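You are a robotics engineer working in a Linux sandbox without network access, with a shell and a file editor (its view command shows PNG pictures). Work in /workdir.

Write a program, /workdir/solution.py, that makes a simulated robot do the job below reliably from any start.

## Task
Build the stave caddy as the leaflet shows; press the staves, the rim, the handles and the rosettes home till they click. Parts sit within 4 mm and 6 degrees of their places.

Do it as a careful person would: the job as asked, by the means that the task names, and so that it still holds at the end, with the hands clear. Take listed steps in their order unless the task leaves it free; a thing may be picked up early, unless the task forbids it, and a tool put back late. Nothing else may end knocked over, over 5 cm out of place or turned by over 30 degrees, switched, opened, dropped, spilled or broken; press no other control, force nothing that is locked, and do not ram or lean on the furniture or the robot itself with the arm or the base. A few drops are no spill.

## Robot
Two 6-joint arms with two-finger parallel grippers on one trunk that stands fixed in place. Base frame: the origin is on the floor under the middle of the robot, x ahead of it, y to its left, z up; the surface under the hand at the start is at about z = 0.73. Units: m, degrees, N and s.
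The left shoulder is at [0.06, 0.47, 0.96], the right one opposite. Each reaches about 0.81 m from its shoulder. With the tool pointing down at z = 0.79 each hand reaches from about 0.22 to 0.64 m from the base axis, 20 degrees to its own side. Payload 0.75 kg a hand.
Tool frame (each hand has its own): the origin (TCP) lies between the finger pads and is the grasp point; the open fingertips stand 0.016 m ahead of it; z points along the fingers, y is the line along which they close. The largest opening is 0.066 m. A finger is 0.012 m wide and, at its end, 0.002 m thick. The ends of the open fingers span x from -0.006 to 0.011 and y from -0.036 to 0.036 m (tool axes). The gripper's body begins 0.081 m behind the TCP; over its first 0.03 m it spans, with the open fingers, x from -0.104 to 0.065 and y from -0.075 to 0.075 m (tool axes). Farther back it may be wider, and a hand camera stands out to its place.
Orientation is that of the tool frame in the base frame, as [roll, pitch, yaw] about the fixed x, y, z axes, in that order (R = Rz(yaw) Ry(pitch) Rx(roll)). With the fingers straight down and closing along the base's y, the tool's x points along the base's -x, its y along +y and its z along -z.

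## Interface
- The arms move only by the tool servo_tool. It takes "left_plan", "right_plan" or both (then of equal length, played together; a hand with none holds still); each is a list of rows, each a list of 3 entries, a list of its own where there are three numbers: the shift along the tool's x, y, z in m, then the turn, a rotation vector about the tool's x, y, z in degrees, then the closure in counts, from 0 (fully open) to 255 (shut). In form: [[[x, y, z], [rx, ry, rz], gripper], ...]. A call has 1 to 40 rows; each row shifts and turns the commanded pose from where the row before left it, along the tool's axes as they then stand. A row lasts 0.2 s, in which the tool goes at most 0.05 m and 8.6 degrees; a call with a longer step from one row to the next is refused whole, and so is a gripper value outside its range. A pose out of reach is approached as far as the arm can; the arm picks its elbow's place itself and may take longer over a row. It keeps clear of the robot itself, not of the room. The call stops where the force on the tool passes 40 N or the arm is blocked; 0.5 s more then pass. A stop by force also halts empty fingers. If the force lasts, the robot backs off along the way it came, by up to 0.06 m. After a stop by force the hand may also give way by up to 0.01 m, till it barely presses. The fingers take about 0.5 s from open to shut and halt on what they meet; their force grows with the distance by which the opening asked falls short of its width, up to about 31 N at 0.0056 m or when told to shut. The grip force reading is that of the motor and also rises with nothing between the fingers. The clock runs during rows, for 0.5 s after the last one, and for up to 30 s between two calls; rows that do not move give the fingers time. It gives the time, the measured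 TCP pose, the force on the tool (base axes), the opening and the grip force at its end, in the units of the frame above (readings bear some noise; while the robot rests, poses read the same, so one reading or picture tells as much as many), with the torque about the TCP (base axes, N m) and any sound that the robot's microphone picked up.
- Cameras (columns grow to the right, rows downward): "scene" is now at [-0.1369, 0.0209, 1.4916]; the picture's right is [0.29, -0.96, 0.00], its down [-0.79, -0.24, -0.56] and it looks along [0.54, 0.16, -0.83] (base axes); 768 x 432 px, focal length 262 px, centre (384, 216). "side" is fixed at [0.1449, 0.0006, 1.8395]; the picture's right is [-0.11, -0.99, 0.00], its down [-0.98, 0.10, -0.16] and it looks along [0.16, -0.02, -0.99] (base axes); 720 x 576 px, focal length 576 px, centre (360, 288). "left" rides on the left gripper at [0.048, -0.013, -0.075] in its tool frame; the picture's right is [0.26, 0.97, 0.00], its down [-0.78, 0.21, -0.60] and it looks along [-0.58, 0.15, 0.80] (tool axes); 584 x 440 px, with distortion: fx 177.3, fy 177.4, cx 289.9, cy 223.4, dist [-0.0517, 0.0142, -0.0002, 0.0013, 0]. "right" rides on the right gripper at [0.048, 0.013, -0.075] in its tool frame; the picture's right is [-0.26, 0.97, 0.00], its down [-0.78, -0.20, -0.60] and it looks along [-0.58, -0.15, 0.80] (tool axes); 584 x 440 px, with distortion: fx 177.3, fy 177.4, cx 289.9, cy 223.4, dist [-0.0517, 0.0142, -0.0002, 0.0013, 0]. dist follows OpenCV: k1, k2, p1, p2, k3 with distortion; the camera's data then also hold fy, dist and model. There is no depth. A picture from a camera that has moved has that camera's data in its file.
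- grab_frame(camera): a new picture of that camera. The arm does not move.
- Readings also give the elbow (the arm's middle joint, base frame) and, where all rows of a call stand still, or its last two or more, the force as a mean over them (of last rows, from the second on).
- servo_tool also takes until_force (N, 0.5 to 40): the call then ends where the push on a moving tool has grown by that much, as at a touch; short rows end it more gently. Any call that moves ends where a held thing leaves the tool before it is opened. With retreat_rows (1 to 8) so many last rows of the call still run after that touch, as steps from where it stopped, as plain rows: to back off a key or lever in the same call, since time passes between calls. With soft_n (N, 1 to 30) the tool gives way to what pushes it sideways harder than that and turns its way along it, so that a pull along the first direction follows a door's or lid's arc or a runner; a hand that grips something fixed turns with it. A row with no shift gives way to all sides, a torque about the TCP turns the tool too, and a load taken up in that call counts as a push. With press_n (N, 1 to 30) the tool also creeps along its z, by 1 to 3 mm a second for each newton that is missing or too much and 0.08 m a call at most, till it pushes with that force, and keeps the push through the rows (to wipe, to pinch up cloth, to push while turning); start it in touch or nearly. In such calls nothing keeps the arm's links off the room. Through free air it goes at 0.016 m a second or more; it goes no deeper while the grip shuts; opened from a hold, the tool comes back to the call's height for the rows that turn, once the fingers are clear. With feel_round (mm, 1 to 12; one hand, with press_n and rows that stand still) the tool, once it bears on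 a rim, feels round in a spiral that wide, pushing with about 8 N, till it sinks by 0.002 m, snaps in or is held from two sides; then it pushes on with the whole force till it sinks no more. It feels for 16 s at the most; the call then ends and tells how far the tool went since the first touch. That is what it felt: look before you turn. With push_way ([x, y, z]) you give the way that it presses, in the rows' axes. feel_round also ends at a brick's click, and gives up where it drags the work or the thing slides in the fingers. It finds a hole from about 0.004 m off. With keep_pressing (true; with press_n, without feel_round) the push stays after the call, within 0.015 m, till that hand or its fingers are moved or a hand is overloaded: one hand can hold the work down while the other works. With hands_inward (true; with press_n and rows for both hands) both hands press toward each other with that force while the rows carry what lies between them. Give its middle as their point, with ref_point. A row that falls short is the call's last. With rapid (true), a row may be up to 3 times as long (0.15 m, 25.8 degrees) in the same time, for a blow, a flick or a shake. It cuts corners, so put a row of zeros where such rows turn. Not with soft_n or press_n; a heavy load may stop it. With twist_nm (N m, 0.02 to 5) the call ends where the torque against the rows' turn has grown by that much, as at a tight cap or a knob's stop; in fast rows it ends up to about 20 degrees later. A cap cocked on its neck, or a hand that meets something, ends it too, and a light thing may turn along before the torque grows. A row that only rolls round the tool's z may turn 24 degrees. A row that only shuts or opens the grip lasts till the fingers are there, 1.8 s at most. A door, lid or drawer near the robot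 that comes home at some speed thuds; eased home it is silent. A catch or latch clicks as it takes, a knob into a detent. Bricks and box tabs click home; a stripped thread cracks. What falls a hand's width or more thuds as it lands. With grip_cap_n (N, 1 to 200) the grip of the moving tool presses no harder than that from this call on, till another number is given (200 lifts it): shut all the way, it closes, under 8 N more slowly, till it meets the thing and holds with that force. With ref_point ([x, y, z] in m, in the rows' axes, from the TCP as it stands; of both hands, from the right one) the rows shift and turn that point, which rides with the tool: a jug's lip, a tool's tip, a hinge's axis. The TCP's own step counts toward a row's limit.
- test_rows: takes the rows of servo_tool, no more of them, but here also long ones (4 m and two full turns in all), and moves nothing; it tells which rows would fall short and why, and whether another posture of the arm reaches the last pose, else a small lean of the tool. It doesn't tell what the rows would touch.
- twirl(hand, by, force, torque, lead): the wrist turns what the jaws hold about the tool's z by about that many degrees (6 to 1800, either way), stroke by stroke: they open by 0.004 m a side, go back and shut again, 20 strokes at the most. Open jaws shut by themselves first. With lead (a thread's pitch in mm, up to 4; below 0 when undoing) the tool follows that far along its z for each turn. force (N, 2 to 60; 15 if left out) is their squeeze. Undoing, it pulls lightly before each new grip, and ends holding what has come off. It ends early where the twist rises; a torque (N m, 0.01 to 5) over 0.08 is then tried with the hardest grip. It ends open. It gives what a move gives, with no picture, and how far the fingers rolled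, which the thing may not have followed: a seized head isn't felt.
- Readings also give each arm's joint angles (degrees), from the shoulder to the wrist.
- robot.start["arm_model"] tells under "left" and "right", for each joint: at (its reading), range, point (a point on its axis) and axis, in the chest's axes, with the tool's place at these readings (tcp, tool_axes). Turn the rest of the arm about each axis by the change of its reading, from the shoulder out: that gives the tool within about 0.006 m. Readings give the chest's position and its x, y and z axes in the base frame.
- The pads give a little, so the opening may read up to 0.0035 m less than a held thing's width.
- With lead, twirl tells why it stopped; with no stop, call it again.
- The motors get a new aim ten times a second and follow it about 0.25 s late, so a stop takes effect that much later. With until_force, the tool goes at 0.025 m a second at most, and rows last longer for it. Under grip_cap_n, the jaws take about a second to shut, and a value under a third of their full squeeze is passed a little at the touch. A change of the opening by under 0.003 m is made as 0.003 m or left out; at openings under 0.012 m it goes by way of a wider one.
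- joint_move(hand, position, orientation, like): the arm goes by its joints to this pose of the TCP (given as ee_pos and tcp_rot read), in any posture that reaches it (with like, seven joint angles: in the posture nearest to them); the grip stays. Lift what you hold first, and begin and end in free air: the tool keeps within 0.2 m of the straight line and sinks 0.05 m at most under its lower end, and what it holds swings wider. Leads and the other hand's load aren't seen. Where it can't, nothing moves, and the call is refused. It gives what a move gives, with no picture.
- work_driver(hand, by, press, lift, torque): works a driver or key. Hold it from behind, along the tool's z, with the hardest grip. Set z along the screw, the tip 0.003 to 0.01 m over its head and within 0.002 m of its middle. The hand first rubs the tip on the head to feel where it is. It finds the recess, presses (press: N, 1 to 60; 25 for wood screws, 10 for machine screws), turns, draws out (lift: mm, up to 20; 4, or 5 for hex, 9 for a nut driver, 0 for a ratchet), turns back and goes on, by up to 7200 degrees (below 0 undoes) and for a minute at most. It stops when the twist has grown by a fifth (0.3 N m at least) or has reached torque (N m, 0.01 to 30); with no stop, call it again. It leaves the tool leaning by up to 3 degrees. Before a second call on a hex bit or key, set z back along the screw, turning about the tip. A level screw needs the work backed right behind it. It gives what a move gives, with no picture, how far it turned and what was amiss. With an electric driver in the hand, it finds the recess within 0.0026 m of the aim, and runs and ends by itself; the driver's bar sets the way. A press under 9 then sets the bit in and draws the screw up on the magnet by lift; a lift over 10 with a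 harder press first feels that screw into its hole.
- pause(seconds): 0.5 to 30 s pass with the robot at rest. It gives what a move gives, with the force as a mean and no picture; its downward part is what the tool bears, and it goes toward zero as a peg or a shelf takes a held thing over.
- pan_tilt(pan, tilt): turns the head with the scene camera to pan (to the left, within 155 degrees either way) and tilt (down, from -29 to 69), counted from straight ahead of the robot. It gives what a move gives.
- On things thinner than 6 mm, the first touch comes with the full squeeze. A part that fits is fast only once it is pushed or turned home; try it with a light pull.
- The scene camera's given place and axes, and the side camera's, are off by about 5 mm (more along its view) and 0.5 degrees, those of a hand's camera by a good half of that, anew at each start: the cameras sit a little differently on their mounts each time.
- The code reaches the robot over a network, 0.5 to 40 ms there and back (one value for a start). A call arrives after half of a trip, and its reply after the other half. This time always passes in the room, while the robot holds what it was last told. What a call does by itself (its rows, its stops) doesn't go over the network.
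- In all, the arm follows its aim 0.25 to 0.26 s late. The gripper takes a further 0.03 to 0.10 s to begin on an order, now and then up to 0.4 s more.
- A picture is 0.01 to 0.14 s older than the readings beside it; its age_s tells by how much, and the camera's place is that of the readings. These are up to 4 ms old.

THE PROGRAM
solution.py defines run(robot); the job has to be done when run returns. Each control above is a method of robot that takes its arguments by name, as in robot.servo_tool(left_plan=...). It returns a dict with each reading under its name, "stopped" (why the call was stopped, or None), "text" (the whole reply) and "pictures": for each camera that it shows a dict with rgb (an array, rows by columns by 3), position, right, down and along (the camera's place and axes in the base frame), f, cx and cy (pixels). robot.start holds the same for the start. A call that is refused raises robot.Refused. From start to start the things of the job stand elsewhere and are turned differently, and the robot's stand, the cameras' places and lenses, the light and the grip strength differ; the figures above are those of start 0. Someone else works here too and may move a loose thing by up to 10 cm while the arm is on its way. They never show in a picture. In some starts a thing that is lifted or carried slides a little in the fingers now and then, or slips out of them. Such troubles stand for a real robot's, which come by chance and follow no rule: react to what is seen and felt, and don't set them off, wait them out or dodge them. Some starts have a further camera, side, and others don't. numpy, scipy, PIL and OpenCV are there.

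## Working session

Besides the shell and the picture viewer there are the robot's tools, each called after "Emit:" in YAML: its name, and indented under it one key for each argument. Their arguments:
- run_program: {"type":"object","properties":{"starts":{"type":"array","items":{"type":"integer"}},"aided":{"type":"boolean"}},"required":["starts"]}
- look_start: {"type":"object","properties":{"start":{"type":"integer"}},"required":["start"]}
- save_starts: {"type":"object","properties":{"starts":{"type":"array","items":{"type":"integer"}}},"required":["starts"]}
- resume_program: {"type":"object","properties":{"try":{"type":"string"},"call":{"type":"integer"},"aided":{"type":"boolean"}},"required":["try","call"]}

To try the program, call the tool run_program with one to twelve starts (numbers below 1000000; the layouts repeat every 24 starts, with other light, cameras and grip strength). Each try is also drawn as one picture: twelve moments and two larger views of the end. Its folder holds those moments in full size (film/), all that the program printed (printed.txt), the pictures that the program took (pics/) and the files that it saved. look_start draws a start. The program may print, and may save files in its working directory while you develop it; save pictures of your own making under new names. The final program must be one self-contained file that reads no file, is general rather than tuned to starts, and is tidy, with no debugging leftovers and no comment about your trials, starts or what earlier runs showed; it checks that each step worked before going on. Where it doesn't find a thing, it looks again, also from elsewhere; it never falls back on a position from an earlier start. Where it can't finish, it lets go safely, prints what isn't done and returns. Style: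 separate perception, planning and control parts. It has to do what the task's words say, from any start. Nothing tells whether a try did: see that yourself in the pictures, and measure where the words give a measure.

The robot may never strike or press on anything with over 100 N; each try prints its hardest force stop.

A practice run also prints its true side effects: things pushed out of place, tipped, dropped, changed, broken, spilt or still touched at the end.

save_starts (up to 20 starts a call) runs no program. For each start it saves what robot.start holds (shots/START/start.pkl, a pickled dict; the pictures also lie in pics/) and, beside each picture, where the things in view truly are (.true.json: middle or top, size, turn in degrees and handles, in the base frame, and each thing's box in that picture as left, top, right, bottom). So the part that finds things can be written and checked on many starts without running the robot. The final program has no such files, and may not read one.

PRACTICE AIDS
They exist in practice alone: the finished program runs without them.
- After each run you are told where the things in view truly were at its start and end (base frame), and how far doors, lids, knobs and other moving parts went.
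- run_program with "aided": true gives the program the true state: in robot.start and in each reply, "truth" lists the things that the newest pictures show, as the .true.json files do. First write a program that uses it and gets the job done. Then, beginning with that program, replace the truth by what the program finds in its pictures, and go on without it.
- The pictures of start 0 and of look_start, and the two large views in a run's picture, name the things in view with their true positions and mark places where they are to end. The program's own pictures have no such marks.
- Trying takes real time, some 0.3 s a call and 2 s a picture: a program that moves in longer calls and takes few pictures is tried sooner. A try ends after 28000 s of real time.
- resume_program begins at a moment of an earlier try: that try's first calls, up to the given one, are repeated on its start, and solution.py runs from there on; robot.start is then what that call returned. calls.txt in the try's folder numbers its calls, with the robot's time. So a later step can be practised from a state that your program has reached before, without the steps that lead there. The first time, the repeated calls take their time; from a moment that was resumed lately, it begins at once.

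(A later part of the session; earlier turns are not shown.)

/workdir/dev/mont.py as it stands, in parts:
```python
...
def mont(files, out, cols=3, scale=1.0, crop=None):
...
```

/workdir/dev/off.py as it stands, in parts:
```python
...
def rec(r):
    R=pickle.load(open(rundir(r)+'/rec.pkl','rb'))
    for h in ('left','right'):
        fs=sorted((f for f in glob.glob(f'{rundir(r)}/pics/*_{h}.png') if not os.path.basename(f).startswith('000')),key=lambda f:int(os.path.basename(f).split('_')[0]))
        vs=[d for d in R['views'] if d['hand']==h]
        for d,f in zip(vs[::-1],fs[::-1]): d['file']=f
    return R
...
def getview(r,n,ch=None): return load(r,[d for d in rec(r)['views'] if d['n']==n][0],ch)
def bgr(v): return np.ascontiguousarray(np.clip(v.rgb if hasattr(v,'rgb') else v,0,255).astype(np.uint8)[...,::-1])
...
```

```bash
cd /workdir/dev; cat src/42_staves* src/43_pad* src/44_bands* src/46_rim* src/48_caddy*; cat off.py mont.py devlog.py e11.py res.sh build.sh
```

```text
# ======================================================================================
# Perception: the parts
# ======================================================================================

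RACKED = (TRAY + RACK_HEIGHT + 4 * MM, TRAY + STAVE_LENGTH - STAVE_TAPER)


def find_rack(views, middle):
    """The pose of the stave rack, by its two rows of staves, and how clearly each stave shows."""
    chart = Chart(middle, 0.24, 0.0, 1.6 * MM)
    layer = np.concatenate([standing_score(views, rows, *RACKED) for rows in np.array_split(chart.points, 6)])
    layer = cv2.dilate(layer.astype(np.float32), np.ones((3, 3)))

    def paint(x, y):
        return (np.hypot(x[..., None] - RACK_PLACES[:, 0], y[..., None] - RACK_PLACES[:, 1]) < 1.6 * MM).any(-1)

    def score(trials):
        return standing_score(views, laid_out(trials, RACK_PLACES), *RACKED).mean(1)

    guesses = chart.matches(layer, paint, 0.11, np.arange(-45, 45.1, 1.5), 4, 0.006)
    best = max((climb(score, guess[:3], (MM, MM, 0.6), 4) for guess in guesses), key=lambda fit: fit[1])[0]
    rack = flat_pose(*best[:2], TRAY, best[2])
    return rack, standing_score(views, apply(rack, RACK_PLACES), *RACKED)


def stave_outline(eye, feet, tops, bare, with_foot=False):
    """Points and tangents of staves as seen from the eye: the sides, from the share bare of their
    length up, then the top face and, if wanted, the near half of the foot."""
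    feet, tops = np.asarray(feet)[..., None, :], np.asarray(tops)[..., None, :]
    axis = unit(tops - feet)
    side = unit(np.cross(axis, tops - eye))
    front = np.cross(axis, side)
    centres = feet + np.linspace(bare, 0.95, 6)[:, None] * (tops - feet)
    points = [centres + STAVE_RADIUS * side, centres - STAVE_RADIUS * side]
    tangents = [np.broadcast_to(axis, centres.shape)] * 2
    arcs = [(tops, STAVE_END_RADIUS, np.arange(0, 360, 36))]
    if with_foot:
        arcs.append((feet + STAVE_TAPER * axis, STAVE_RADIUS, np.linspace(-50, 50, 8)))
    for centre, radius, angles in arcs:
        cos, sin = np.cos(np.radians(angles))[:, None], np.sin(np.radians(angles))[:, None]
        points.append(centre + radius * (cos * front + sin * side))
        tangents.append(cos * side - sin * front)
    return np.concatenate(points, -2), np.concatenate(tangents, -2)


def fit_stave(view, ends, grid, spread, bare, with_foot=False):
    """The foot and the top of a stave whose ends(parameters) are nearly known, and the fit's support."""
    def outline(parameters, eye):
        return stave_outline(eye, *ends(parameters), bare, with_foot)

    trials = np.array(list(itertools.product(*grid)), float)
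    scores = edge_strength(view, *outline(trials, view.eye))[0].mean(1) - 0.01 * (soften(trials / spread, 1) ** 2).sum(1)
    parameters, marks = fit_outline([view], outline, spread, trials[scores.argmax()], reaches=(2.0, 1.5))
    return *ends(parameters), support(marks)


def sight_standing_stave(view, foot):
    """Foot, top and support of an upright stave near this foot."""
    def ends(shift):
        place = foot + shift @ np.eye(3)[:2] * MM
        return place, place + STAVE_LENGTH * UP

    return fit_stave(view, ends, [np.arange(-9, 9.1, 0.75)] * 2, (6, 6), 0.3)


def sight_loose_stave(view, foot):
    """Foot, top and support of a stave that stands in the hole with this foot, and may lean."""
    def ends(shift):
        lean = shift @ np.eye(3)[:2] * MM
        return foot + 0 * lean, foot + STAVE_LENGTH * unit(lean + STAVE_LENGTH * UP)

    return fit_stave(view, ends, [np.arange(-14, 14.1, 0.75)] * 2, (8, 8), 0.2)


def sight_held_stave(view, tool, stave):
    """The pose of the stave in the fingers, which may have swung in them or slid, and its support."""
    foot, top = apply(stave, [(0, 0, 0), STAVE_LENGTH * UP])
    across = tool[:3, 1]
    along = unit(np.cross(across, UP))

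    def ends(p):
        upper = top + p[..., 2:] @ np.array([along, across, UP]) * MM
        lower = foot + p[..., :2] @ np.array([along, across]) * MM
        return upper + STAVE_LENGTH * unit(lower - upper), upper

    view = copy.copy(view)
    view.free = np.ones_like(view.free)
    grid = [np.arange(-24, 24.1, 1), np.arange(-5, 5.1, 1), np.arange(-4, 4.1, 1), [0], np.arange(-14, 6.1, 2)]
    foot, top, backing = fit_stave(view, ends, grid, (6, 2, 1.5, 0.5, 1), 0.06, with_foot=True)
    return pose(foot, turn_onto(stave[:3, 2], top - foot) @ stave[:3, :3]), backing


PAD_CORE = box_sides(*np.subtract(PAD_HALF, PAD_ROUNDING), 3 * MM, 9)


def blueness(view):
    if "blue" not in view.cache:
        view.cache["blue"] = 150 * np.log((view.rgb[..., 2] + 15) / (view.rgb[..., 1] + 15))
    return view.cache["blue"]


def fit_pad(views, place, spread):
    """The pose of the pad's underside, from a guess, and how well its outline bears that out."""
    def outline(change, eye):
        pad = moved(place, change)
        points, normals = apply(pad, PAD_CORE[0]), PAD_CORE[1] @ pad[:3, :3].T
        far = ((eye - points) * normals).sum(1) < 0
        points[:, 2] += np.where(far, PAD_THICKNESS - PAD_ROUNDING, PAD_ROUNDING)
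        tangents = np.cross(UP, normals)
        return points + PAD_ROUNDING * unit(np.cross(tangents, eye - points)), tangents

    change, marks = fit_outline(views, outline, spread, layer=blueness, reaches=(6, 3, 2))
    return moved(place, change), support(marks)


def pad_guesses(view, middle, half, z):
    """Poses of patches that are purple and as large as the pad, the likeliest first."""
    chart = Chart(middle, half, z + 0.7 * PAD_THICKNESS, 2 * MM)
    shown = view.shows(chart.points)
    if not shown.any():
        return []
    layer = chart.of(view, blueness(view))
    layer = shown * np.clip(layer - np.median(layer[shown]), -15, 70)

    def paint(x, y):
        beyond = box_distance(x, y, *PAD_HALF)
        inside, around = beyond < 0, (beyond > 4 * MM) & (beyond < 16 * MM)
        return inside / inside.sum() - around / around.sum()

    found = chart.matches(layer, paint, 0.07, np.arange(0, 180, 5), 3, 0.05)
    return [flat_pose(x, y, z, yaw) for x, y, yaw, score in found if score > 12]


def find_pads(view, middle, half, z, spread=(10, 10, 10)):
    """Poses at which the view seems to show the pad lying at height z, the likeliest first."""
    fits = [fit_pad([view], guess, spread) for guess in pad_guesses(view, middle, half, z)]
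    return [place for place, backing in sorted(fits, key=lambda fit: -fit[1]) if backing > 0.6]


def redness(view):
    if "red" not in view.cache:
        view.cache["red"] = np.log(view.rgb + 10) @ np.float32([100, -170, 70])
    return view.cache["red"]


def find_rosettes(view, middle, half, z):
    """The middles of the red rosettes whose faces are at height z."""
    chart = Chart(middle, half, z, 1.5 * MM)
    layer = view.shows(chart.points) * np.clip(chart.of(view, redness(view)), 0, 70)

    def paint(x, y):
        r = np.hypot(x, y) / ROSETTE_RADIUS
        petals, heart, around = (r > 0.5) & (r < 0.85), r < 0.25, (r > 1.2) & (r < 1.6)
        return petals / petals.sum() - 0.4 * heart / heart.sum() - 0.6 * around / around.sum()

    return [np.array([x, y, z]) for x, y, _, score in chart.matches(layer, paint, 0.025, [0], 4, 0.025) if score > 25]


def ring_line(half_x, half_y, radius, step):
    """Points and tangents along a rectangle with rounded corners."""
    points, tangents = [], []
    for angle, (out, along) in zip((0, 90, 180, 270), itertools.cycle([(half_x, half_y), (half_y, half_x)])):
        straight = np.linspace(radius - along, along - radius, int(2 * along / step))
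        points += [out * heading(angle) + s * heading(angle + 90) for s in straight]
        points.append((out - radius) * heading(angle) + (along - radius) * heading(angle + 90) + radius * heading(angle + 45))
        tangents += [heading(angle + 90)] * len(straight) + [heading(angle + 135)]
    return np.array(points), np.array(tangents)


BAND_LINE = ring_line(*BAND_HALF, BAND_CORNER, 3.5 * MM)


def band_outline(place, eye):
    """Points and tangents of both outlines of a band's wall, as seen from the eye."""
    centres, tangents = apply(place, BAND_LINE[0] + BAND_HEIGHT / 2 * UP), BAND_LINE[1] @ place[:3, :3].T
    side = unit(np.cross(tangents, centres - eye))
    offset = 3 * MM * side + 5.2 * MM * np.sign(side @ place[:3, 2])[:, None] * place[:3, 2]
    return np.vstack([centres + offset, centres - offset]), np.vstack([tangents, tangents])


def roughness(view):
    """How busy the picture is about each pixel, from 0 to 1."""
    if "rough" not in view.cache:
        light = cv2.GaussianBlur(np.log(view.rgb + 25), (0, 0), 0.8)
        slope = np.hypot(cv2.Sobel(light, cv2.CV_32F, 1, 0), cv2.Sobel(light, cv2.CV_32F, 0, 1)).mean(2) / 8
        view.cache["rough"] = cv2.GaussianBlur(slope / (slope + 0.04), (0, 0), 1.0)
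    return view.cache["rough"]


def band_guesses(view, middle, half, z):
    """Poses of rings that are as large as a band and rougher than what is about them."""
    chart = Chart(middle, half, z + 0.6 * BAND_HEIGHT, 2 * MM)
    shown = view.shows(chart.points)
    if not shown.any():
        return []
    layer = chart.of(view, roughness(view))
    layer = shown * (layer - np.median(layer[shown]))

    def paint(x, y):
        beyond = box_distance(x, y, *BAND_HALF, BAND_CORNER)
        wall, inside, outside = np.abs(beyond) < 4 * MM, np.abs(beyond + 20 * MM) < 6 * MM, np.abs(beyond - 16 * MM) < 4 * MM
        return wall / wall.sum() - 0.7 * inside / inside.sum() - 0.3 * outside / outside.sum()

    found = chart.matches(layer, paint, 0.1, np.arange(0, 180, 4), 6, 0.06)
    return [flat_pose(x, y, z, yaw) for x, y, yaw, score in found if score > 0.16]


def fit_band(views, place, spread):
    """A band's pose, from a guess, and its support; spread is that of its shifts (mm) and turns."""
    change, marks = fit_outline(views, lambda c, eye: band_outline(nudged(place, c), eye), spread, reaches=(5, 3, 2))
    return nudged(place, change), support(marks)


def sight_held_band(view, tool, load):
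    """A held band's pose in the tool frame, the same with the grip's squash in it, and the fit's support."""
    def poses(change):
        slid = nudged(np.eye(4), (change[0], 0, 0, 0, change[2], change[4]))
        return slid @ load, slid @ pose((0, change[1] * MM, 0)) @ np.diag([1, 0.86 + change[3] / 100, 1, 1]) @ load

    def outline(change, eye):
        return band_outline(tool @ poses(change)[1], eye)

    view = view.shrunk(2)
    trials = np.array(list(itertools.product(range(-9, 10, 3), [0], range(-15, 16, 3), range(-10, 13, 3), [0])), float)
    scores = edge_strength(view, *np.swapaxes([outline(trial, view.eye) for trial in trials], 0, 1))[0].mean(1)
    fits = [fit_outline([view], outline, (4, 1.5, 4, 8, 1), start, reaches=(3, 2, 2))
            for start in (np.zeros(5), trials[scores.argmax()])]
    change, marks = max(fits, key=lambda fit: support(fit[1]))
    note("held band", change, [support(f[1]) for f in fits])
    return *poses(change), support(marks)


def band_colour(view, place):
    """The colour that most of a band's top has, and the share that has it."""
    top = apply(place, BAND_LINE[0] + (BAND_HEIGHT - 2 * MM) * UP)
    top = top[view.shows(top)]
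    if len(top) < 30:
        return None, 0.0
    red, green, blue = np.log(view.read(view.project(top)) + 10).T
    looks = np.column_stack([red - green, blue - green, green])[:, None] - list(BANDS.values())
    votes = np.bincount(np.linalg.norm(looks * [1, 1, 0.3], axis=2).argmin(1), minlength=len(BANDS))
    return list(BANDS)[votes.argmax()], votes.max() / len(top)


def find_bands(view, middle, half, z, spread=(8, 8, 3, 0.1, 0.1, 8)):
    """The poses of the bands that the view seems to show at about height z, by colour."""
    found = {}
    for place, backing in (fit_band([view], guess, spread) for guess in band_guesses(view, middle, half, z)):
        colour, share = band_colour(view, place)
        if backing > 0.45 and share > 0.65:
            found.setdefault(colour, place)
    return found


def rim_edges():
    """Points and tangents of the holes and the window in the rim's top face."""
    window, normals = box_sides(*RIM_WINDOW, 3 * MM, 14)
    parts = [circles(STAVE_HOLES, 5.1 * MM, 12), circles(RIM_HOLES[10:], 2.8 * MM, 10), (window, np.cross(UP, normals))]
    return [np.vstack(column) for column in zip(*parts)]


RIM_EDGES = rim_edges()


def rim_outline(place, eye=None):
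    return apply(place, RIM_EDGES[0]), RIM_EDGES[1] @ place[:3, :3].T


def fit_rim(view, place, spread):
    """The pose of the rim's top face, from a guess, and its support; spread is that of its shifts (mm) and turns."""
    trials = np.array(list(itertools.product(range(-6, 7, 2), range(-6, 7, 2), [0], [0], [0], range(-4, 5, 2))), float)
    scores = edge_strength(view, *np.swapaxes([rim_outline(nudged(place, trial)) for trial in trials], 0, 1))[0].mean(1)
    change, marks = fit_outline([view], lambda c, eye: rim_outline(nudged(place, c)), spread, trials[scores.argmax()])
    return nudged(place, change), support(marks)


def fit_caddy(views, place, standing, layers):
    """The base's pose, from a guess, by its free holes and by the staves above so many bands.

    Returns the pose, the fit's support, and the support for each hole or its stave.
    """
    bare = max(0.3, (HOLE_DEPTH + layers * BAND_HEIGHT + 2 * MM) / STAVE_LENGTH)
    if not standing.all():
        views = [view.behind([apply(place, PAD_BODY)]) for view in views]

    def outline(change, eye):
        holes = apply(moved(place, change), STAVE_HOLES)
        staves = stave_outline(eye, holes - HOLE_DEPTH * UP, holes + (STAVE_LENGTH - HOLE_DEPTH) * UP, bare)
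        rings = circles(holes, HOLE_RADIUS, 22)
        return [np.where(standing[:, None, None], stave, ring.reshape(stave.shape)).reshape(-1, 3)
                for stave, ring in zip(staves, rings)]

    change, marks = fit_outline(views, outline, (10, 10, 10))
    each = marks.reshape(len(views), len(STAVE_HOLES), -1).swapaxes(0, 1)
    return moved(place, change), support(marks), np.array([support(m) for m in each])
from lib import *
import pickle,json,glob,os,time
np.set_printoptions(suppress=True,linewidth=220,precision=2)
def rundir(r): return r if os.path.isdir(r) else sorted(glob.glob(f'/workdir/runs/{r}*'))[0]
import functools
@functools.lru_cache(64)
def rec(r):
    R=pickle.load(open(rundir(r)+'/rec.pkl','rb'))
    for h in ('left','right'):
        fs=sorted((f for f in glob.glob(f'{rundir(r)}/pics/*_{h}.png') if not os.path.basename(f).startswith('000')),key=lambda f:int(os.path.basename(f).split('_')[0]))
        vs=[d for d in R['views'] if d['hand']==h]
        for d,f in zip(vs[::-1],fs[::-1]): d['file']=f
    return R
LENS=dict(f=177.3,fy=177.4,cx=289.9,cy=223.4,dist=[-0.0517,0.0142,-0.0002,0.0013,0])
import geo
_p=geo.start(0)['pictures']['right']; LENS={k:_p[k] for k in LENS}
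def chain_of(d):
    ch=Chain(d['hand']); ch.offsets=d['offsets']; ch.mount_error=d['mount']; return ch
def load(r,d,ch=None):
    rgb=cv2.imread(d['file'])[...,::-1]
    ch=ch or chain_of(d)
    v=View(dict(LENS,rgb=rgb),ch.true_pose(d['joints'])@ch.mount(),d['joints'],d['width']); mask_fingers(v,ch.mount()); v.n=d['n']; v.truth=d.get('truth'); v.chain=ch; v.hand=d['hand']
    return v
def getview(r,n,ch=None): return load(r,[d for d in rec(r)['views'] if d['n']==n][0],ch)
def bgr(v): return np.ascontiguousarray(np.clip(v.rgb if hasattr(v,'rgb') else v,0,255).astype(np.uint8)[...,::-1])
def draw(v,pts=(),scale=2,colour=(0,255,0),im=None,r=1):
    if im is None: im=cv2.resize(bgr(v),None,fx=scale,fy=scale,interpolation=cv2.INTER_CUBIC)
    for u in v.project(np.asarray(pts).reshape(-1,3)) if len(pts) else []:
        if np.abs(u).max()<2000: cv2.circle(im,tuple(int(round(c*16)) for c in (u+0.5)*scale-0.5),r*16,colour,-1,cv2.LINE_AA,4)
    return im
def ortho(v,frame,hx,hy,res=0.25e-3):
    xs=np.arange(-hx,hx,res)+res/2; ys=np.arange(-hy,hy,res)+res/2
    P=np.stack(np.broadcast_arrays(xs[None,:],-ys[:,None],0.),-1)
    u=v.project(apply(frame,P)).astype(np.float32)
    return cv2.remap(bgr(v),u,None,cv2.INTER_CUBIC)
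from mont import mont
def things(name,truth): return [t for t in truth or [] if name in t['name']]
import lib as _lib
class _U(pickle.Unpickler):
    def persistent_load(self,i): return None
    def find_class(self,m,n): return getattr(_lib,n) if hasattr(_lib,n) and isinstance(getattr(_lib,n),type) and not m.startswith(('numpy','scipy')) else super().find_class(m,n)
def ck(r,n): return _U(open(rundir(r)+'/ck_%d.pkl'%n,'rb')).load()
import sys, cv2, numpy as np, os
def mont(files, out, cols=3, scale=1.0, crop=None):
    ims=[]
    for f in files:
        im=cv2.imread(f) if isinstance(f,str) else f
        if crop: im=im[crop[1]:crop[3],crop[0]:crop[2]]
        im=cv2.resize(im,None,fx=scale,fy=scale,interpolation=cv2.INTER_CUBIC if scale>1 else cv2.INTER_AREA)
        if isinstance(f,str): cv2.putText(im,os.path.basename(f)[:-4],(4,14),0,0.5,(0,255,255),1)
        ims.append(im)
    H=max(i.shape[0] for i in ims); W=max(i.shape[1] for i in ims)
    ims=[cv2.copyMakeBorder(i,0,H-i.shape[0]+2,0,W-i.shape[1]+2,0) for i in ims]
    while len(ims)%cols: ims.append(np.zeros_like(ims[0]))
    cv2.imwrite(out,np.vstack([np.hstack(ims[i:i+cols]) for i in range(0,len(ims),cols)]))
if __name__=='__main__':
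    import argparse
    a=argparse.ArgumentParser(); a.add_argument('files',nargs='+'); a.add_argument('-o',default='/workdir/v/a.png'); a.add_argument('-c',type=int,default=3); a.add_argument('-s',type=float,default=1); a.add_argument('--crop',type=int,nargs=4)
    a=a.parse_args(); mont(a.files,a.o,a.c,a.s,a.crop)

# ---------------- development harness (not part of the final program) ----------------
import pickle, time, os, traceback
np.set_printoptions(suppress=True, linewidth=200, precision=2)
LOG = open("log.txt", "w")
REC = dict(calls=[], views=[], notes=[])
def log(*a):
    print("[%d]" % Spy.n, *a, file=LOG); LOG.flush()
class Spy:
    n = 0
    truth = {}
    def __init__(self, robot):
        self.r = robot; self.start = robot.start; self.Refused = robot.Refused
        Spy.truth = robot.start.get("truth"); Spy.last_truth = Spy.truth
    def __getattr__(self, name):
        def call(**kw):
            r = getattr(self.r, name)(**kw); Spy.n += 1
            if r.get("truth") and name == "grab_frame": Spy.last_truth = r["truth"]
            REC["calls"].append((Spy.n, name, {k: v for k, v in kw.items() if not k.endswith("_plan")}, {k: v for k, v in r.items() if k not in ("pictures",)}))
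            extra = [l for l in r.get("text", "").split("\n") if l and not l.startswith(("left_", "right_", "time_s", "chest", "head pan", "right joints", "left joints"))]
            if name != "grab_frame" and extra: log("   >>", " | ".join(extra)[:300])
            return r
        return call
_look, _send = Arm.look, Arm.send
def look(self, *a, **k):
    v = _look(self, *a, **k); v.n = Spy.n; v.truth = Spy.last_truth
    REC["views"].append(dict(n=Spy.n, hand=self.name, joints=v.joints, width=v.width, camera=v.camera, offsets=self.chain.offsets.copy(), mount=self.chain.mount_error.copy(), truth=Spy.last_truth))
    return v
def send(self, aims, *a, **k):
    try: _send(self, aims, *a, **k)
    finally: REC["notes"].append(("send", Spy.n, self.name, np.array(aims), self.aim.copy(), self.joints.copy(), self.goal.copy(), self.trail.copy(), self.trails.copy(), None, self.force.copy(), self.width))
Arm.look, Arm.send = look, send
def save_rec(): pickle.dump(REC, open("rec.pkl", "wb"))
def things(name, truth=None): return [t for t in (truth or Spy.last_truth or []) if name in t["name"]]

def checkpoint(job, tag):
    log("checkpoint", tag)
    if tag != "ready": job = copy.copy(job); job.table_views = []; job.records = []; job.outlines = {}
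    class P(pickle.Pickler):
        def persistent_id(self, o): return "robot" if isinstance(o, Spy) else None
        def reducer_override(self, o):
            if isinstance(o, View): return (View.__new__, (View,), {k: ({} if k == "cache" else v.astype(np.uint8) if k in ("rgb", "free") else v) for k, v in o.__dict__.items()})
            return NotImplemented
    import sys, types
    m = sys.modules.setdefault(__name__, types.ModuleType(__name__)); m.__dict__.update({k: v for k, v in globals().items() if isinstance(v, type)})
    with open("ck_%d.pkl" % Spy.n, "wb") as f: P(f).dump(job)
def restore(robot, path):
    class U(pickle.Unpickler):
        def persistent_load(self, i): return robot
        def find_class(self, m, n): return globals()[n] if n in globals() and isinstance(globals()[n], type) and not m.startswith(("numpy", "scipy")) else super().find_class(m, n)
    Spy.n = int(path.split("_")[-1][:-4])
    job = U(open(path, "rb")).load()
    for _, v in getattr(job, "table_views", []): v.rgb, v.free = v.rgb.astype(np.float32), v.free.astype(np.float32)
    fresh = Job(robot)
    for o, f in ((job, fresh), (job.left, fresh.left), (job.right, fresh.right)):
        for k, v in f.__dict__.items(): o.__dict__.setdefault(k, v)
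    return job

def state(a, tag=""):
    T = a.tool; r = a.reply
    log(tag, "p", T[:3, 3] * 1000, "err", (T - a.target)[:3, 3] * 1000, "F", a.force, "w", round(a.width * 1000, 1), "side", a.side_push[:2])
def observe(arm, c, d=0.2, z=0.83):
    out = bearing(c - arm.chain.shoulder)
    for lean in range(70, 0, -3):
        T = pose(np.array([c[0], c[1], z]) - d * heading(out), hand_down(out, lean))
        if arm.chain.margin(T) > 0: break
    log("observer lean", lean)
    arm.move(shifted(T, [0, 0, 0.05]), T)
def guarded(f):
    def run(robot):
        robot = Spy(robot)
        try: f(robot)
        except Exception:
            log(traceback.format_exc()); print(traceback.format_exc()[-120:])
        finally: save_rec()
    return run
def note(*w): log(*[round(float(x), 3) if isinstance(x, (float, np.floating)) else np.array(x) if isinstance(x, list) else x for x in w])
def show(arm, tag):
    arm.look(); base = things("base")
    log(tag, arm.width, [(t["name"], t["centre"], t["yaw"], t["tilt"]) for t in things("rim") + things("base") + things("handle") + things("rosette")], arm.force)
TRIES = 2
@guarded
def run(robot):
    job = restore(robot, CK)
    job.fit_on_rim(); job.look_at(job.right, job.places["base"][:3, 3], 0.22); checkpoint(job, "rim")
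#!/bin/bash
# usage: res.sh RUN CALL script -> builds a solution that resumes from that checkpoint
cd /workdir/dev; echo "CK = '/workdir/runs/$1/ck_$2.pkl'" > ckname.py; ls /workdir/runs/$1/ck_$2.pkl >/dev/null && ./build.sh devlog.py ckname.py $3 && python -c "import lib"
#!/bin/bash
# usage: build.sh [extra files...]  -> dev/lib.py (library) and solution.py (library + extras)
cd /workdir/dev
cat src/*.py > lib.py
cat lib.py "$@" > ../solution.py
```

```bash
cd /workdir/runs/032_start23; cat log.txt | cut -c1-330; ls pics film; tail -40 calls.txt | cut -c1-200
```

```text
[674] rim grip [ 362.87 -290.11  749.35] 0.965 0.0 [ 0.  40.5  7.6]
[676] rim again [-0.14  0.87  0.23] 0.131 0.995
[681] closed 0.022 [ 1.15  0.27 -0.28]
[684] load [ 0.23 -0.63  3.5   1.38  0.12  0.17] [0.8  0.89]
[684] caddy [ 0.3  -0.16] 0.502 [0.77] [0.   0.   0.73 0.   0.91 0.69 0.87 0.   0.   0.74]
[685]    >> stopped in row 4 (right hand): the held thing left the tool; the commanded pose is now the measured one
[685] TROUBLE the right arm was stopped: stopped in row 4 (right hand): the held thing left the tool; the commanded pose is now the measured one
[690] rim on [-4.23 -4.33 -0.04] 1.211 0.436 False
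[698] press 4 [ 2.85 -0.61  5.69] [ 1.6  2.8 -2. ] 0
[699] press 7 [ 1.51 -1.59  6.05] [ 1.8  3.  -0.8] 0
[700] press 10 [ 0.79 -2.23  6.18] [ 0.2  0.2 -0.6] 0
[701] press 13 [-0.16 -1.85  6.13] [-0.1  1.1  0.4] 0
[702] press 16 [ 0.08 -1.42  4.4 ] [0.8 2.5 0.6] 0
[703] press 19 [-0.82 -1.87  0.36] [ 1.6  1.  19. ] 0
[704] press 22 [ 0.01 -0.83  0.43] [ 0.  -1.2 26.5] 0
[705] press 25 [ 0.28 -0.3   0.51] [-2.2 -2.5 27.8] 0
[706] press 28 [ 0.13 -0.18  0.46] [-1.2 -1.4 30.6] 0
[707] press 31 [ 0.04 -0.53  0.33] [-1.7 -3.2 32.1] 0
[709] both 0.0655 [('drilled caddy base', [0.352, -0.048, 0.739], -2.0, 0)] [-1.1 -1.6 -0.6]
[746] rim grip [368.6   89.32 759.01] -0.449 0.0 [ 0.  40.5  7.6]
[748] rim again [0.84 0.61 1.75] 7.058 0.979
[754] closed 0.0 [-2.11 99.78 -2.94]
[754] TROUBLE it is not in the fingers
[759] rim on [-3.95 -5.77 -0.19] 5.336 0.437 False
[767] press 4 [-2.95 -2.21 21.38] [ 2.4  5.1 -0.7] 0
[768] press 7 [-4.68 -4.36 23.43] [-0.9 -0.2 -1.5] 0
[769] press 10 [-3.07 -2.31 26.7 ] [-0.6 -1.5 -0.3] 0
[770] press 13 [-1.32  0.37 27.84] [ 0.9  2.2 -0.6] 0
[771] press 16 [-1.08  0.73 27.45] [0.9 3.  0.3] 0
[772] press 19 [-0.11  0.33 27.57] [-0.5  0.2  0.3] 0
[773] press 22 [ 0.05  0.43 26.55] [1.4 0.4 1.1] 0
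[774] press 25 [-1.48 -1.01 13.27] [-0.4 -0.4 20.6] 0
[775] press 28 [-0.88  1.88 12.31] [-3.6 -1.  38.4] 0
[777] both 0.0657 [('drilled caddy base', [0.352, -0.071, 0.739], 6.0, 0)] [ 1.8  3.1 -0.1]
[778] Traceback (most recent call last):
  File "solution.py", line 2141, in run
    try: f(robot)
         ~^^^^^^^
  File "solution.py", line 2155, in run
    job.fit_on_rim(); job.look_at(job.right, job.places["base"][:3, 3], 0.22); checkpoint(job, "rim")
    ~~~~~~~~~~~~~~^^
  File "solution.py", line 2016, in fit_on_rim
    self.persist(self.right, self.take_rim, self.put_rim, self.rim_sits)
    ~~~~~~~~~~~~^^^^^^^^^^^^^^^^^^^^^^^^^^^^^^^^^^^^^^^^^^^^^^^^^^^^^^^^
  File "solution.py", line 1707, in persist
    raise Trouble("it does not come to sit right")
<run_path>.Trouble: it does not come to sit right

film:
00_869s.png
01_915s.png
02_915s.png
03_964s.png
04_1015s.png
05_1069s.png
06_1069s.png
07_1126s.png
08_1187s.png
09_1250s.png
10_1250s.png
11_1288s.png

pics:
734_right.json
734_right.png
736_right.json
736_right.png
745_right.json
745_right.png
751_right.json
751_right.png
770_right.json
770_right.png
773_right.json
773_right.png
775_right.json
775_right.png
777_right.json
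777_right.png
779_right.json
779_right.png
782_right.json
782_right.png
784_right.json
784_right.png
786_right.json
786_right.png
788_right.json
788_right.png
790_right.json
790_right.png
792_right.json
792_right.png
794_right.json
794_right.png
796_right.json
796_right.png
798_right.json
798_right.png
800_right.json
800_right.png
802_right.json
802_right.png
804_right.json
804_right.png
806_right.json
806_right.png
808_right.json
808_right.png
810_right.json
810_right.png
822_right.json
822_right.png
840_right.json
840_right.png
739 1214.3 s servo_tool
740 1214.4 s grab_frame
741 1217.3 s servo_tool
742 1217.4 s grab_frame
743 1222.7 s servo_tool
744 1222.7 s grab_frame
745 1224.8 s servo_tool
746 1224.8 s grab_frame
747 1230.4 s servo_tool
748 1230.4 s grab_frame
749 1232.9 s servo_tool
750 1235.8 s servo_tool
751 1238.7 s servo_tool
752 1241.7 s servo_tool
753 1245.0 s servo_tool
754 1246.5 s servo_tool
755 1248.3 s servo_tool
756 1249.8 s servo_tool
757 1253.2 s servo_tool
758 1257.3 s servo_tool
759 1257.3 s grab_frame
760 1261.8 s servo_tool
761 1262.9 s servo_tool
762 1264.7 s servo_tool
763 1266.4 s servo_tool
764 1268.1 s servo_tool
765 1269.5 s servo_tool
766 1271.8 s servo_tool
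767 1273.4 s servo_tool
768 1274.7 s servo_tool
769 1276.0 s servo_tool
770 1277.4 s servo_tool
771 1278.7 s servo_tool
772 1280.0 s servo_tool
773 1281.4 s servo_tool
774 1282.7 s servo_tool
775 1284.0 s servo_tool
776 1286.2 s servo_tool
777 1286.2 s grab_frame
778 1288.1 s servo_tool
```

```bash
cd /workdir/runs/032_start23; sed -n 668,692p calls.txt; cd /workdir/dev; python -c "
from off import *
R=rec('032_start23')
for c in R['calls'][:20]:
    r=c[3]; print(c[0],c[1],r['time_s'],r['right_ee_pos'],r['right_tcp_rot'],r['right_width'],r['right_wrist_force'],r.get('heard'))
for d in R['views'][:5]:
    print(d['n'],d['file'][-14:],[(t['name'][:12],t['centre'],t.get('tilt')) for t in d['truth'] if 'stave' not in t['name']])
ims=[bgr(getview('032_start23',d['n'])) for d in R['views'][:4]]
ims+=[cv2.resize(cv2.imread(f),(584,440)) for f in sorted(glob.glob('/workdir/runs/032_start23/film/*'))[:2]]
mont(ims,'/workdir/v/a.png',3,1)
"
```

```text
668 1099.0 s servo_tool
669 1101.4 s servo_tool
670 1105.5 s servo_tool
671 1105.5 s grab_frame
672 1109.7 s servo_tool
673 1111.6 s servo_tool
674 1111.7 s grab_frame
675 1116.5 s servo_tool
676 1116.5 s grab_frame
677 1118.6 s servo_tool
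678 1119.7 s servo_tool
679 1120.7 s servo_tool
680 1122.4 s servo_tool
681 1123.9 s servo_tool
682 1125.9 s servo_tool
683 1131.0 s servo_tool
684 1131.0 s grab_frame
685 1132.3 s servo_tool
686 1134.1 s servo_tool
687 1135.6 s servo_tool
688 1138.0 s servo_tool
689 1140.7 s servo_tool
690 1140.7 s grab_frame
691 1145.2 s servo_tool
692 1146.9 s servo_tool
673 servo_tool 1111.6 [0.3892, -0.2847, 0.8962] [-176.5, 1.0, -148.0] 0.0659 [-1.5, -2.3, -0.6] NoneTraceback (most recent call last):
  File "<string>", line 5, in <module>
    r=c[3]; print(c[0],c[1],r['time_s'],r['right_ee_pos'],r['right_tcp_rot'],r['right_width'],r['right_wrist_force'],r.get('heard'))
                            ~^^^^^^^^^^
KeyError: 'time_s'
```

View /workdir/v/a.png

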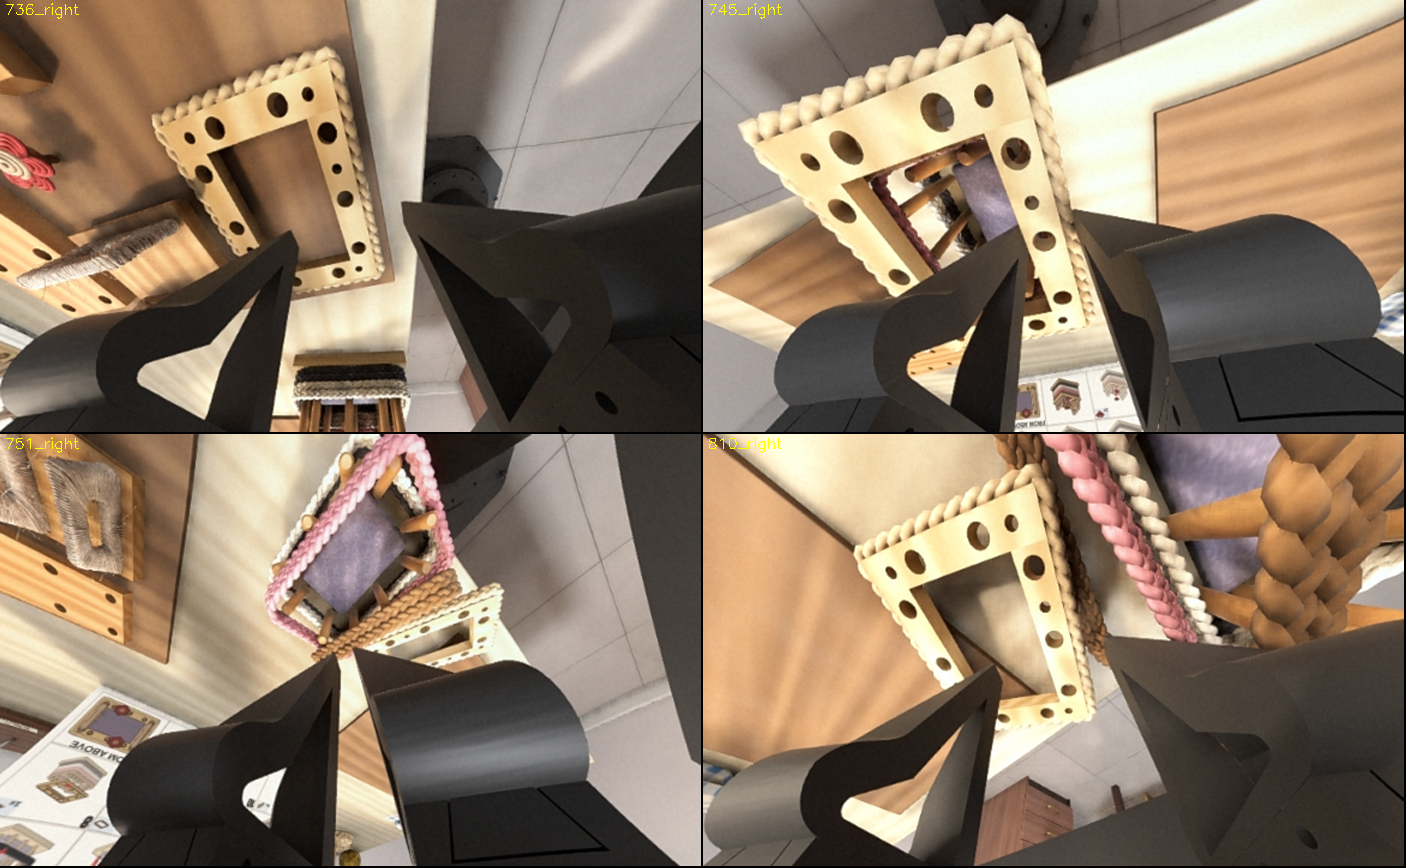

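```bash
cd /workdir/dev; python -c "
from off import *
R=rec('032_start23')
for c in R['calls'][:20]:
    r=c[3]
    if 'time_s' in r: print(c[0],c[1],r['time_s'],r['right_ee_pos'],r['right_tcp_rot'],r['right_width'],r['right_wrist_force'],r.get('heard'))
for d in R['views'][:5]:
    print(d['n'],d['file'][-14:],[(t['name'][:12],t['centre'],t.get('tilt')) for t in d['truth'] if 'stave' not in t['name']])
R=rec('031_start23')
d=R['views'][-1]; print(d['n'],d['file'][-14:],[(t['name'][:12],t['centre'],t.get('tilt')) for t in d['truth'] if 'stave' not in t['name']])
ims=[cv2.resize(cv2.imread(f),None,fx=1,fy=1) for f in sorted(glob.glob('/workdir/runs/032_start23/film/*'))[:4]]
print(ims[0].shape)
ims.append(bgr(getview('031_start23',d['n'])))
mont(ims,'/workdir/v/a.png',3,0.8)
"; tail -5 /workdir/runs/031_start23/calls.txt; grep -n "" /workdir/runs/031_start23/calls.txt | sed -n 668,674p
```

```text
673 servo_tool 1111.6 [0.3892, -0.2847, 0.8962] [-176.5, 1.0, -148.0] 0.0659 [-1.5, -2.3, -0.6] None
675 servo_tool 1116.5 [0.326, -0.2878, 0.8075] [-177.6, -1.7, -79.8] 0.05 [0.4, 0.5, 1.7] None
677 servo_tool 1118.6 [0.3257, -0.2866, 0.7723] [-177.8, -1.3, -79.3] 0.0399 [1.4, 0.0, 1.4] None
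678 servo_tool 1119.7 [0.3252, -0.2874, 0.7717] [-177.9, -1.0, -80.1] 0.0399 [0.3, 0.6, 1.4] None
679 servo_tool 1120.7 [0.3256, -0.2882, 0.7711] [-177.7, -1.2, -79.8] 0.0399 [2.3, 0.5, 1.0] None
680 servo_tool 1122.4 [0.3242, -0.2894, 0.7572] [-178.0, -1.3, -79.8] 0.0399 [0.0, -0.4, 1.8] None
681 servo_tool 1123.9 [0.3247, -0.289, 0.7571] [-177.8, -1.2, -79.8] 0.022 [1.3, 0.8, 5.8] None
682 servo_tool 1125.9 [0.3248, -0.2893, 0.7871] [-178.0, -1.3, -79.8] 0.022 [-0.7, 0.4, -2.7] None
683 servo_tool 1131.0 [0.3343, 0.0183, 0.8906] [-179.6, 4.1, 177.5] 0.022 [1.0, 0.8, 2.0] None
685 servo_tool 1132.3 [0.3497, 0.0003, 0.8607] [179.1, 4.0, 178.3] 0.0 [0.6, 1.1, 2.1] None
686 servo_tool 1134.1 [0.3514, 0.0037, 0.865] [178.4, 4.4, 178.2] 0.0 [2.4, 3.8, -1.2] None
687 servo_tool 1135.6 [0.3507, 0.003, 0.8665] [178.5, 4.3, 178.2] 0.008 [0.3, 1.2, 0.2] None
688 servo_tool 1138.0 [0.3526, 0.0051, 0.9532] [177.6, 5.1, 177.1] 0.008 [-0.1, 0.3, -1.8] None
689 servo_tool 1140.7 [0.3741, -0.0227, 0.9347] [-175.9, 2.4, -124.8] 0.008 [2.4, 4.7, 0.5] None
691 servo_tool 1145.2 [0.347, -0.0383, 0.8632] [-179.8, 4.2, 179.1] 0.0655 [-1.0, -1.5, 1.5] None
692 servo_tool 1146.9 [0.349, -0.0358, 0.8609] [180.0, 4.4, 178.9] 0.0655 [-2.5, -3.2, -0.1] None
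674 /734_right.png [('drilled cadd', [0.352, -0.048, 0.739], 0), ('lining pad', [0.352, -0.046, 0.755], 0), ('plaited band', [0.353, -0.047, 0.757], 0), ('plaited band', [0.352, -0.048, 0.775], 0), ('plaited band', [0.354, -0.04, 0.817], 29), ('plaited band', [0.354, -0.04, 0.838], 29)]
676 /736_right.png [('drilled cadd', [0.352, -0.048, 0.739], 0), ('lining pad', [0.352, -0.046, 0.755], 0), ('plaited band', [0.353, -0.047, 0.757], 0), ('plaited band', [0.352, -0.048, 0.775], 0), ('plaited band', [0.354, -0.04, 0.817], 29), ('plaited band', [0.354, -0.04, 0.838], 29)]
684 /745_right.png [('drilled cadd', [0.352, -0.048, 0.739], 0), ('lining pad', [0.352, -0.046, 0.755], 0), ('plaited band', [0.353, -0.047, 0.757], 0), ('plaited band', [0.352, -0.048, 0.775], 0), ('plaited band', [0.354, -0.04, 0.817], 29), ('plaited band', [0.354, -0.037, 0.835], 30)]
690 /751_right.png [('drilled cadd', [0.352, -0.048, 0.739], 0), ('lining pad', [0.352, -0.047, 0.755], 0), ('plaited band', [0.352, -0.048, 0.757], 0), ('plaited band', [0.351, -0.049, 0.775], 0), ('plaited band', [0.354, -0.034, 0.815], 29), ('plaited band', [0.368, 0.009, 0.797], 69)]
709 /770_right.png [('drilled cadd', [0.352, -0.048, 0.739], 0), ('lining pad', [0.352, -0.047, 0.755], 0), ('plaited band', [0.352, -0.048, 0.757], 0), ('plaited band', [0.351, -0.049, 0.775], 0), ('plaited band', [0.353, -0.031, 0.813], 30), ('plaited band', [0.376, 0.01, 0.792], 71)]
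671 s/730_left.png [('drilled cadd', [0.352, -0.047, 0.739], 0), ('lining pad', [0.352, -0.046, 0.755], 0), ('plaited band', [0.353, -0.047, 0.757], 0), ('plaited band', [0.352, -0.048, 0.775], 0), ('plaited band', [0.353, -0.046, 0.793], 0), ('plaited band', [0.352, -0.049, 0.811], 0)]
(400, 640, 3)
668 1099.2 s servo_tool
669 1101.6 s servo_tool
670 1105.7 s servo_tool
671 1105.7 s grab_frame
672 1109.9 s servo_tool
668:668 1099.2 s servo_tool
669:669 1101.6 s servo_tool
670:670 1105.7 s servo_tool
671:671 1105.7 s grab_frame
672:672 1109.9 s servo_tool
```

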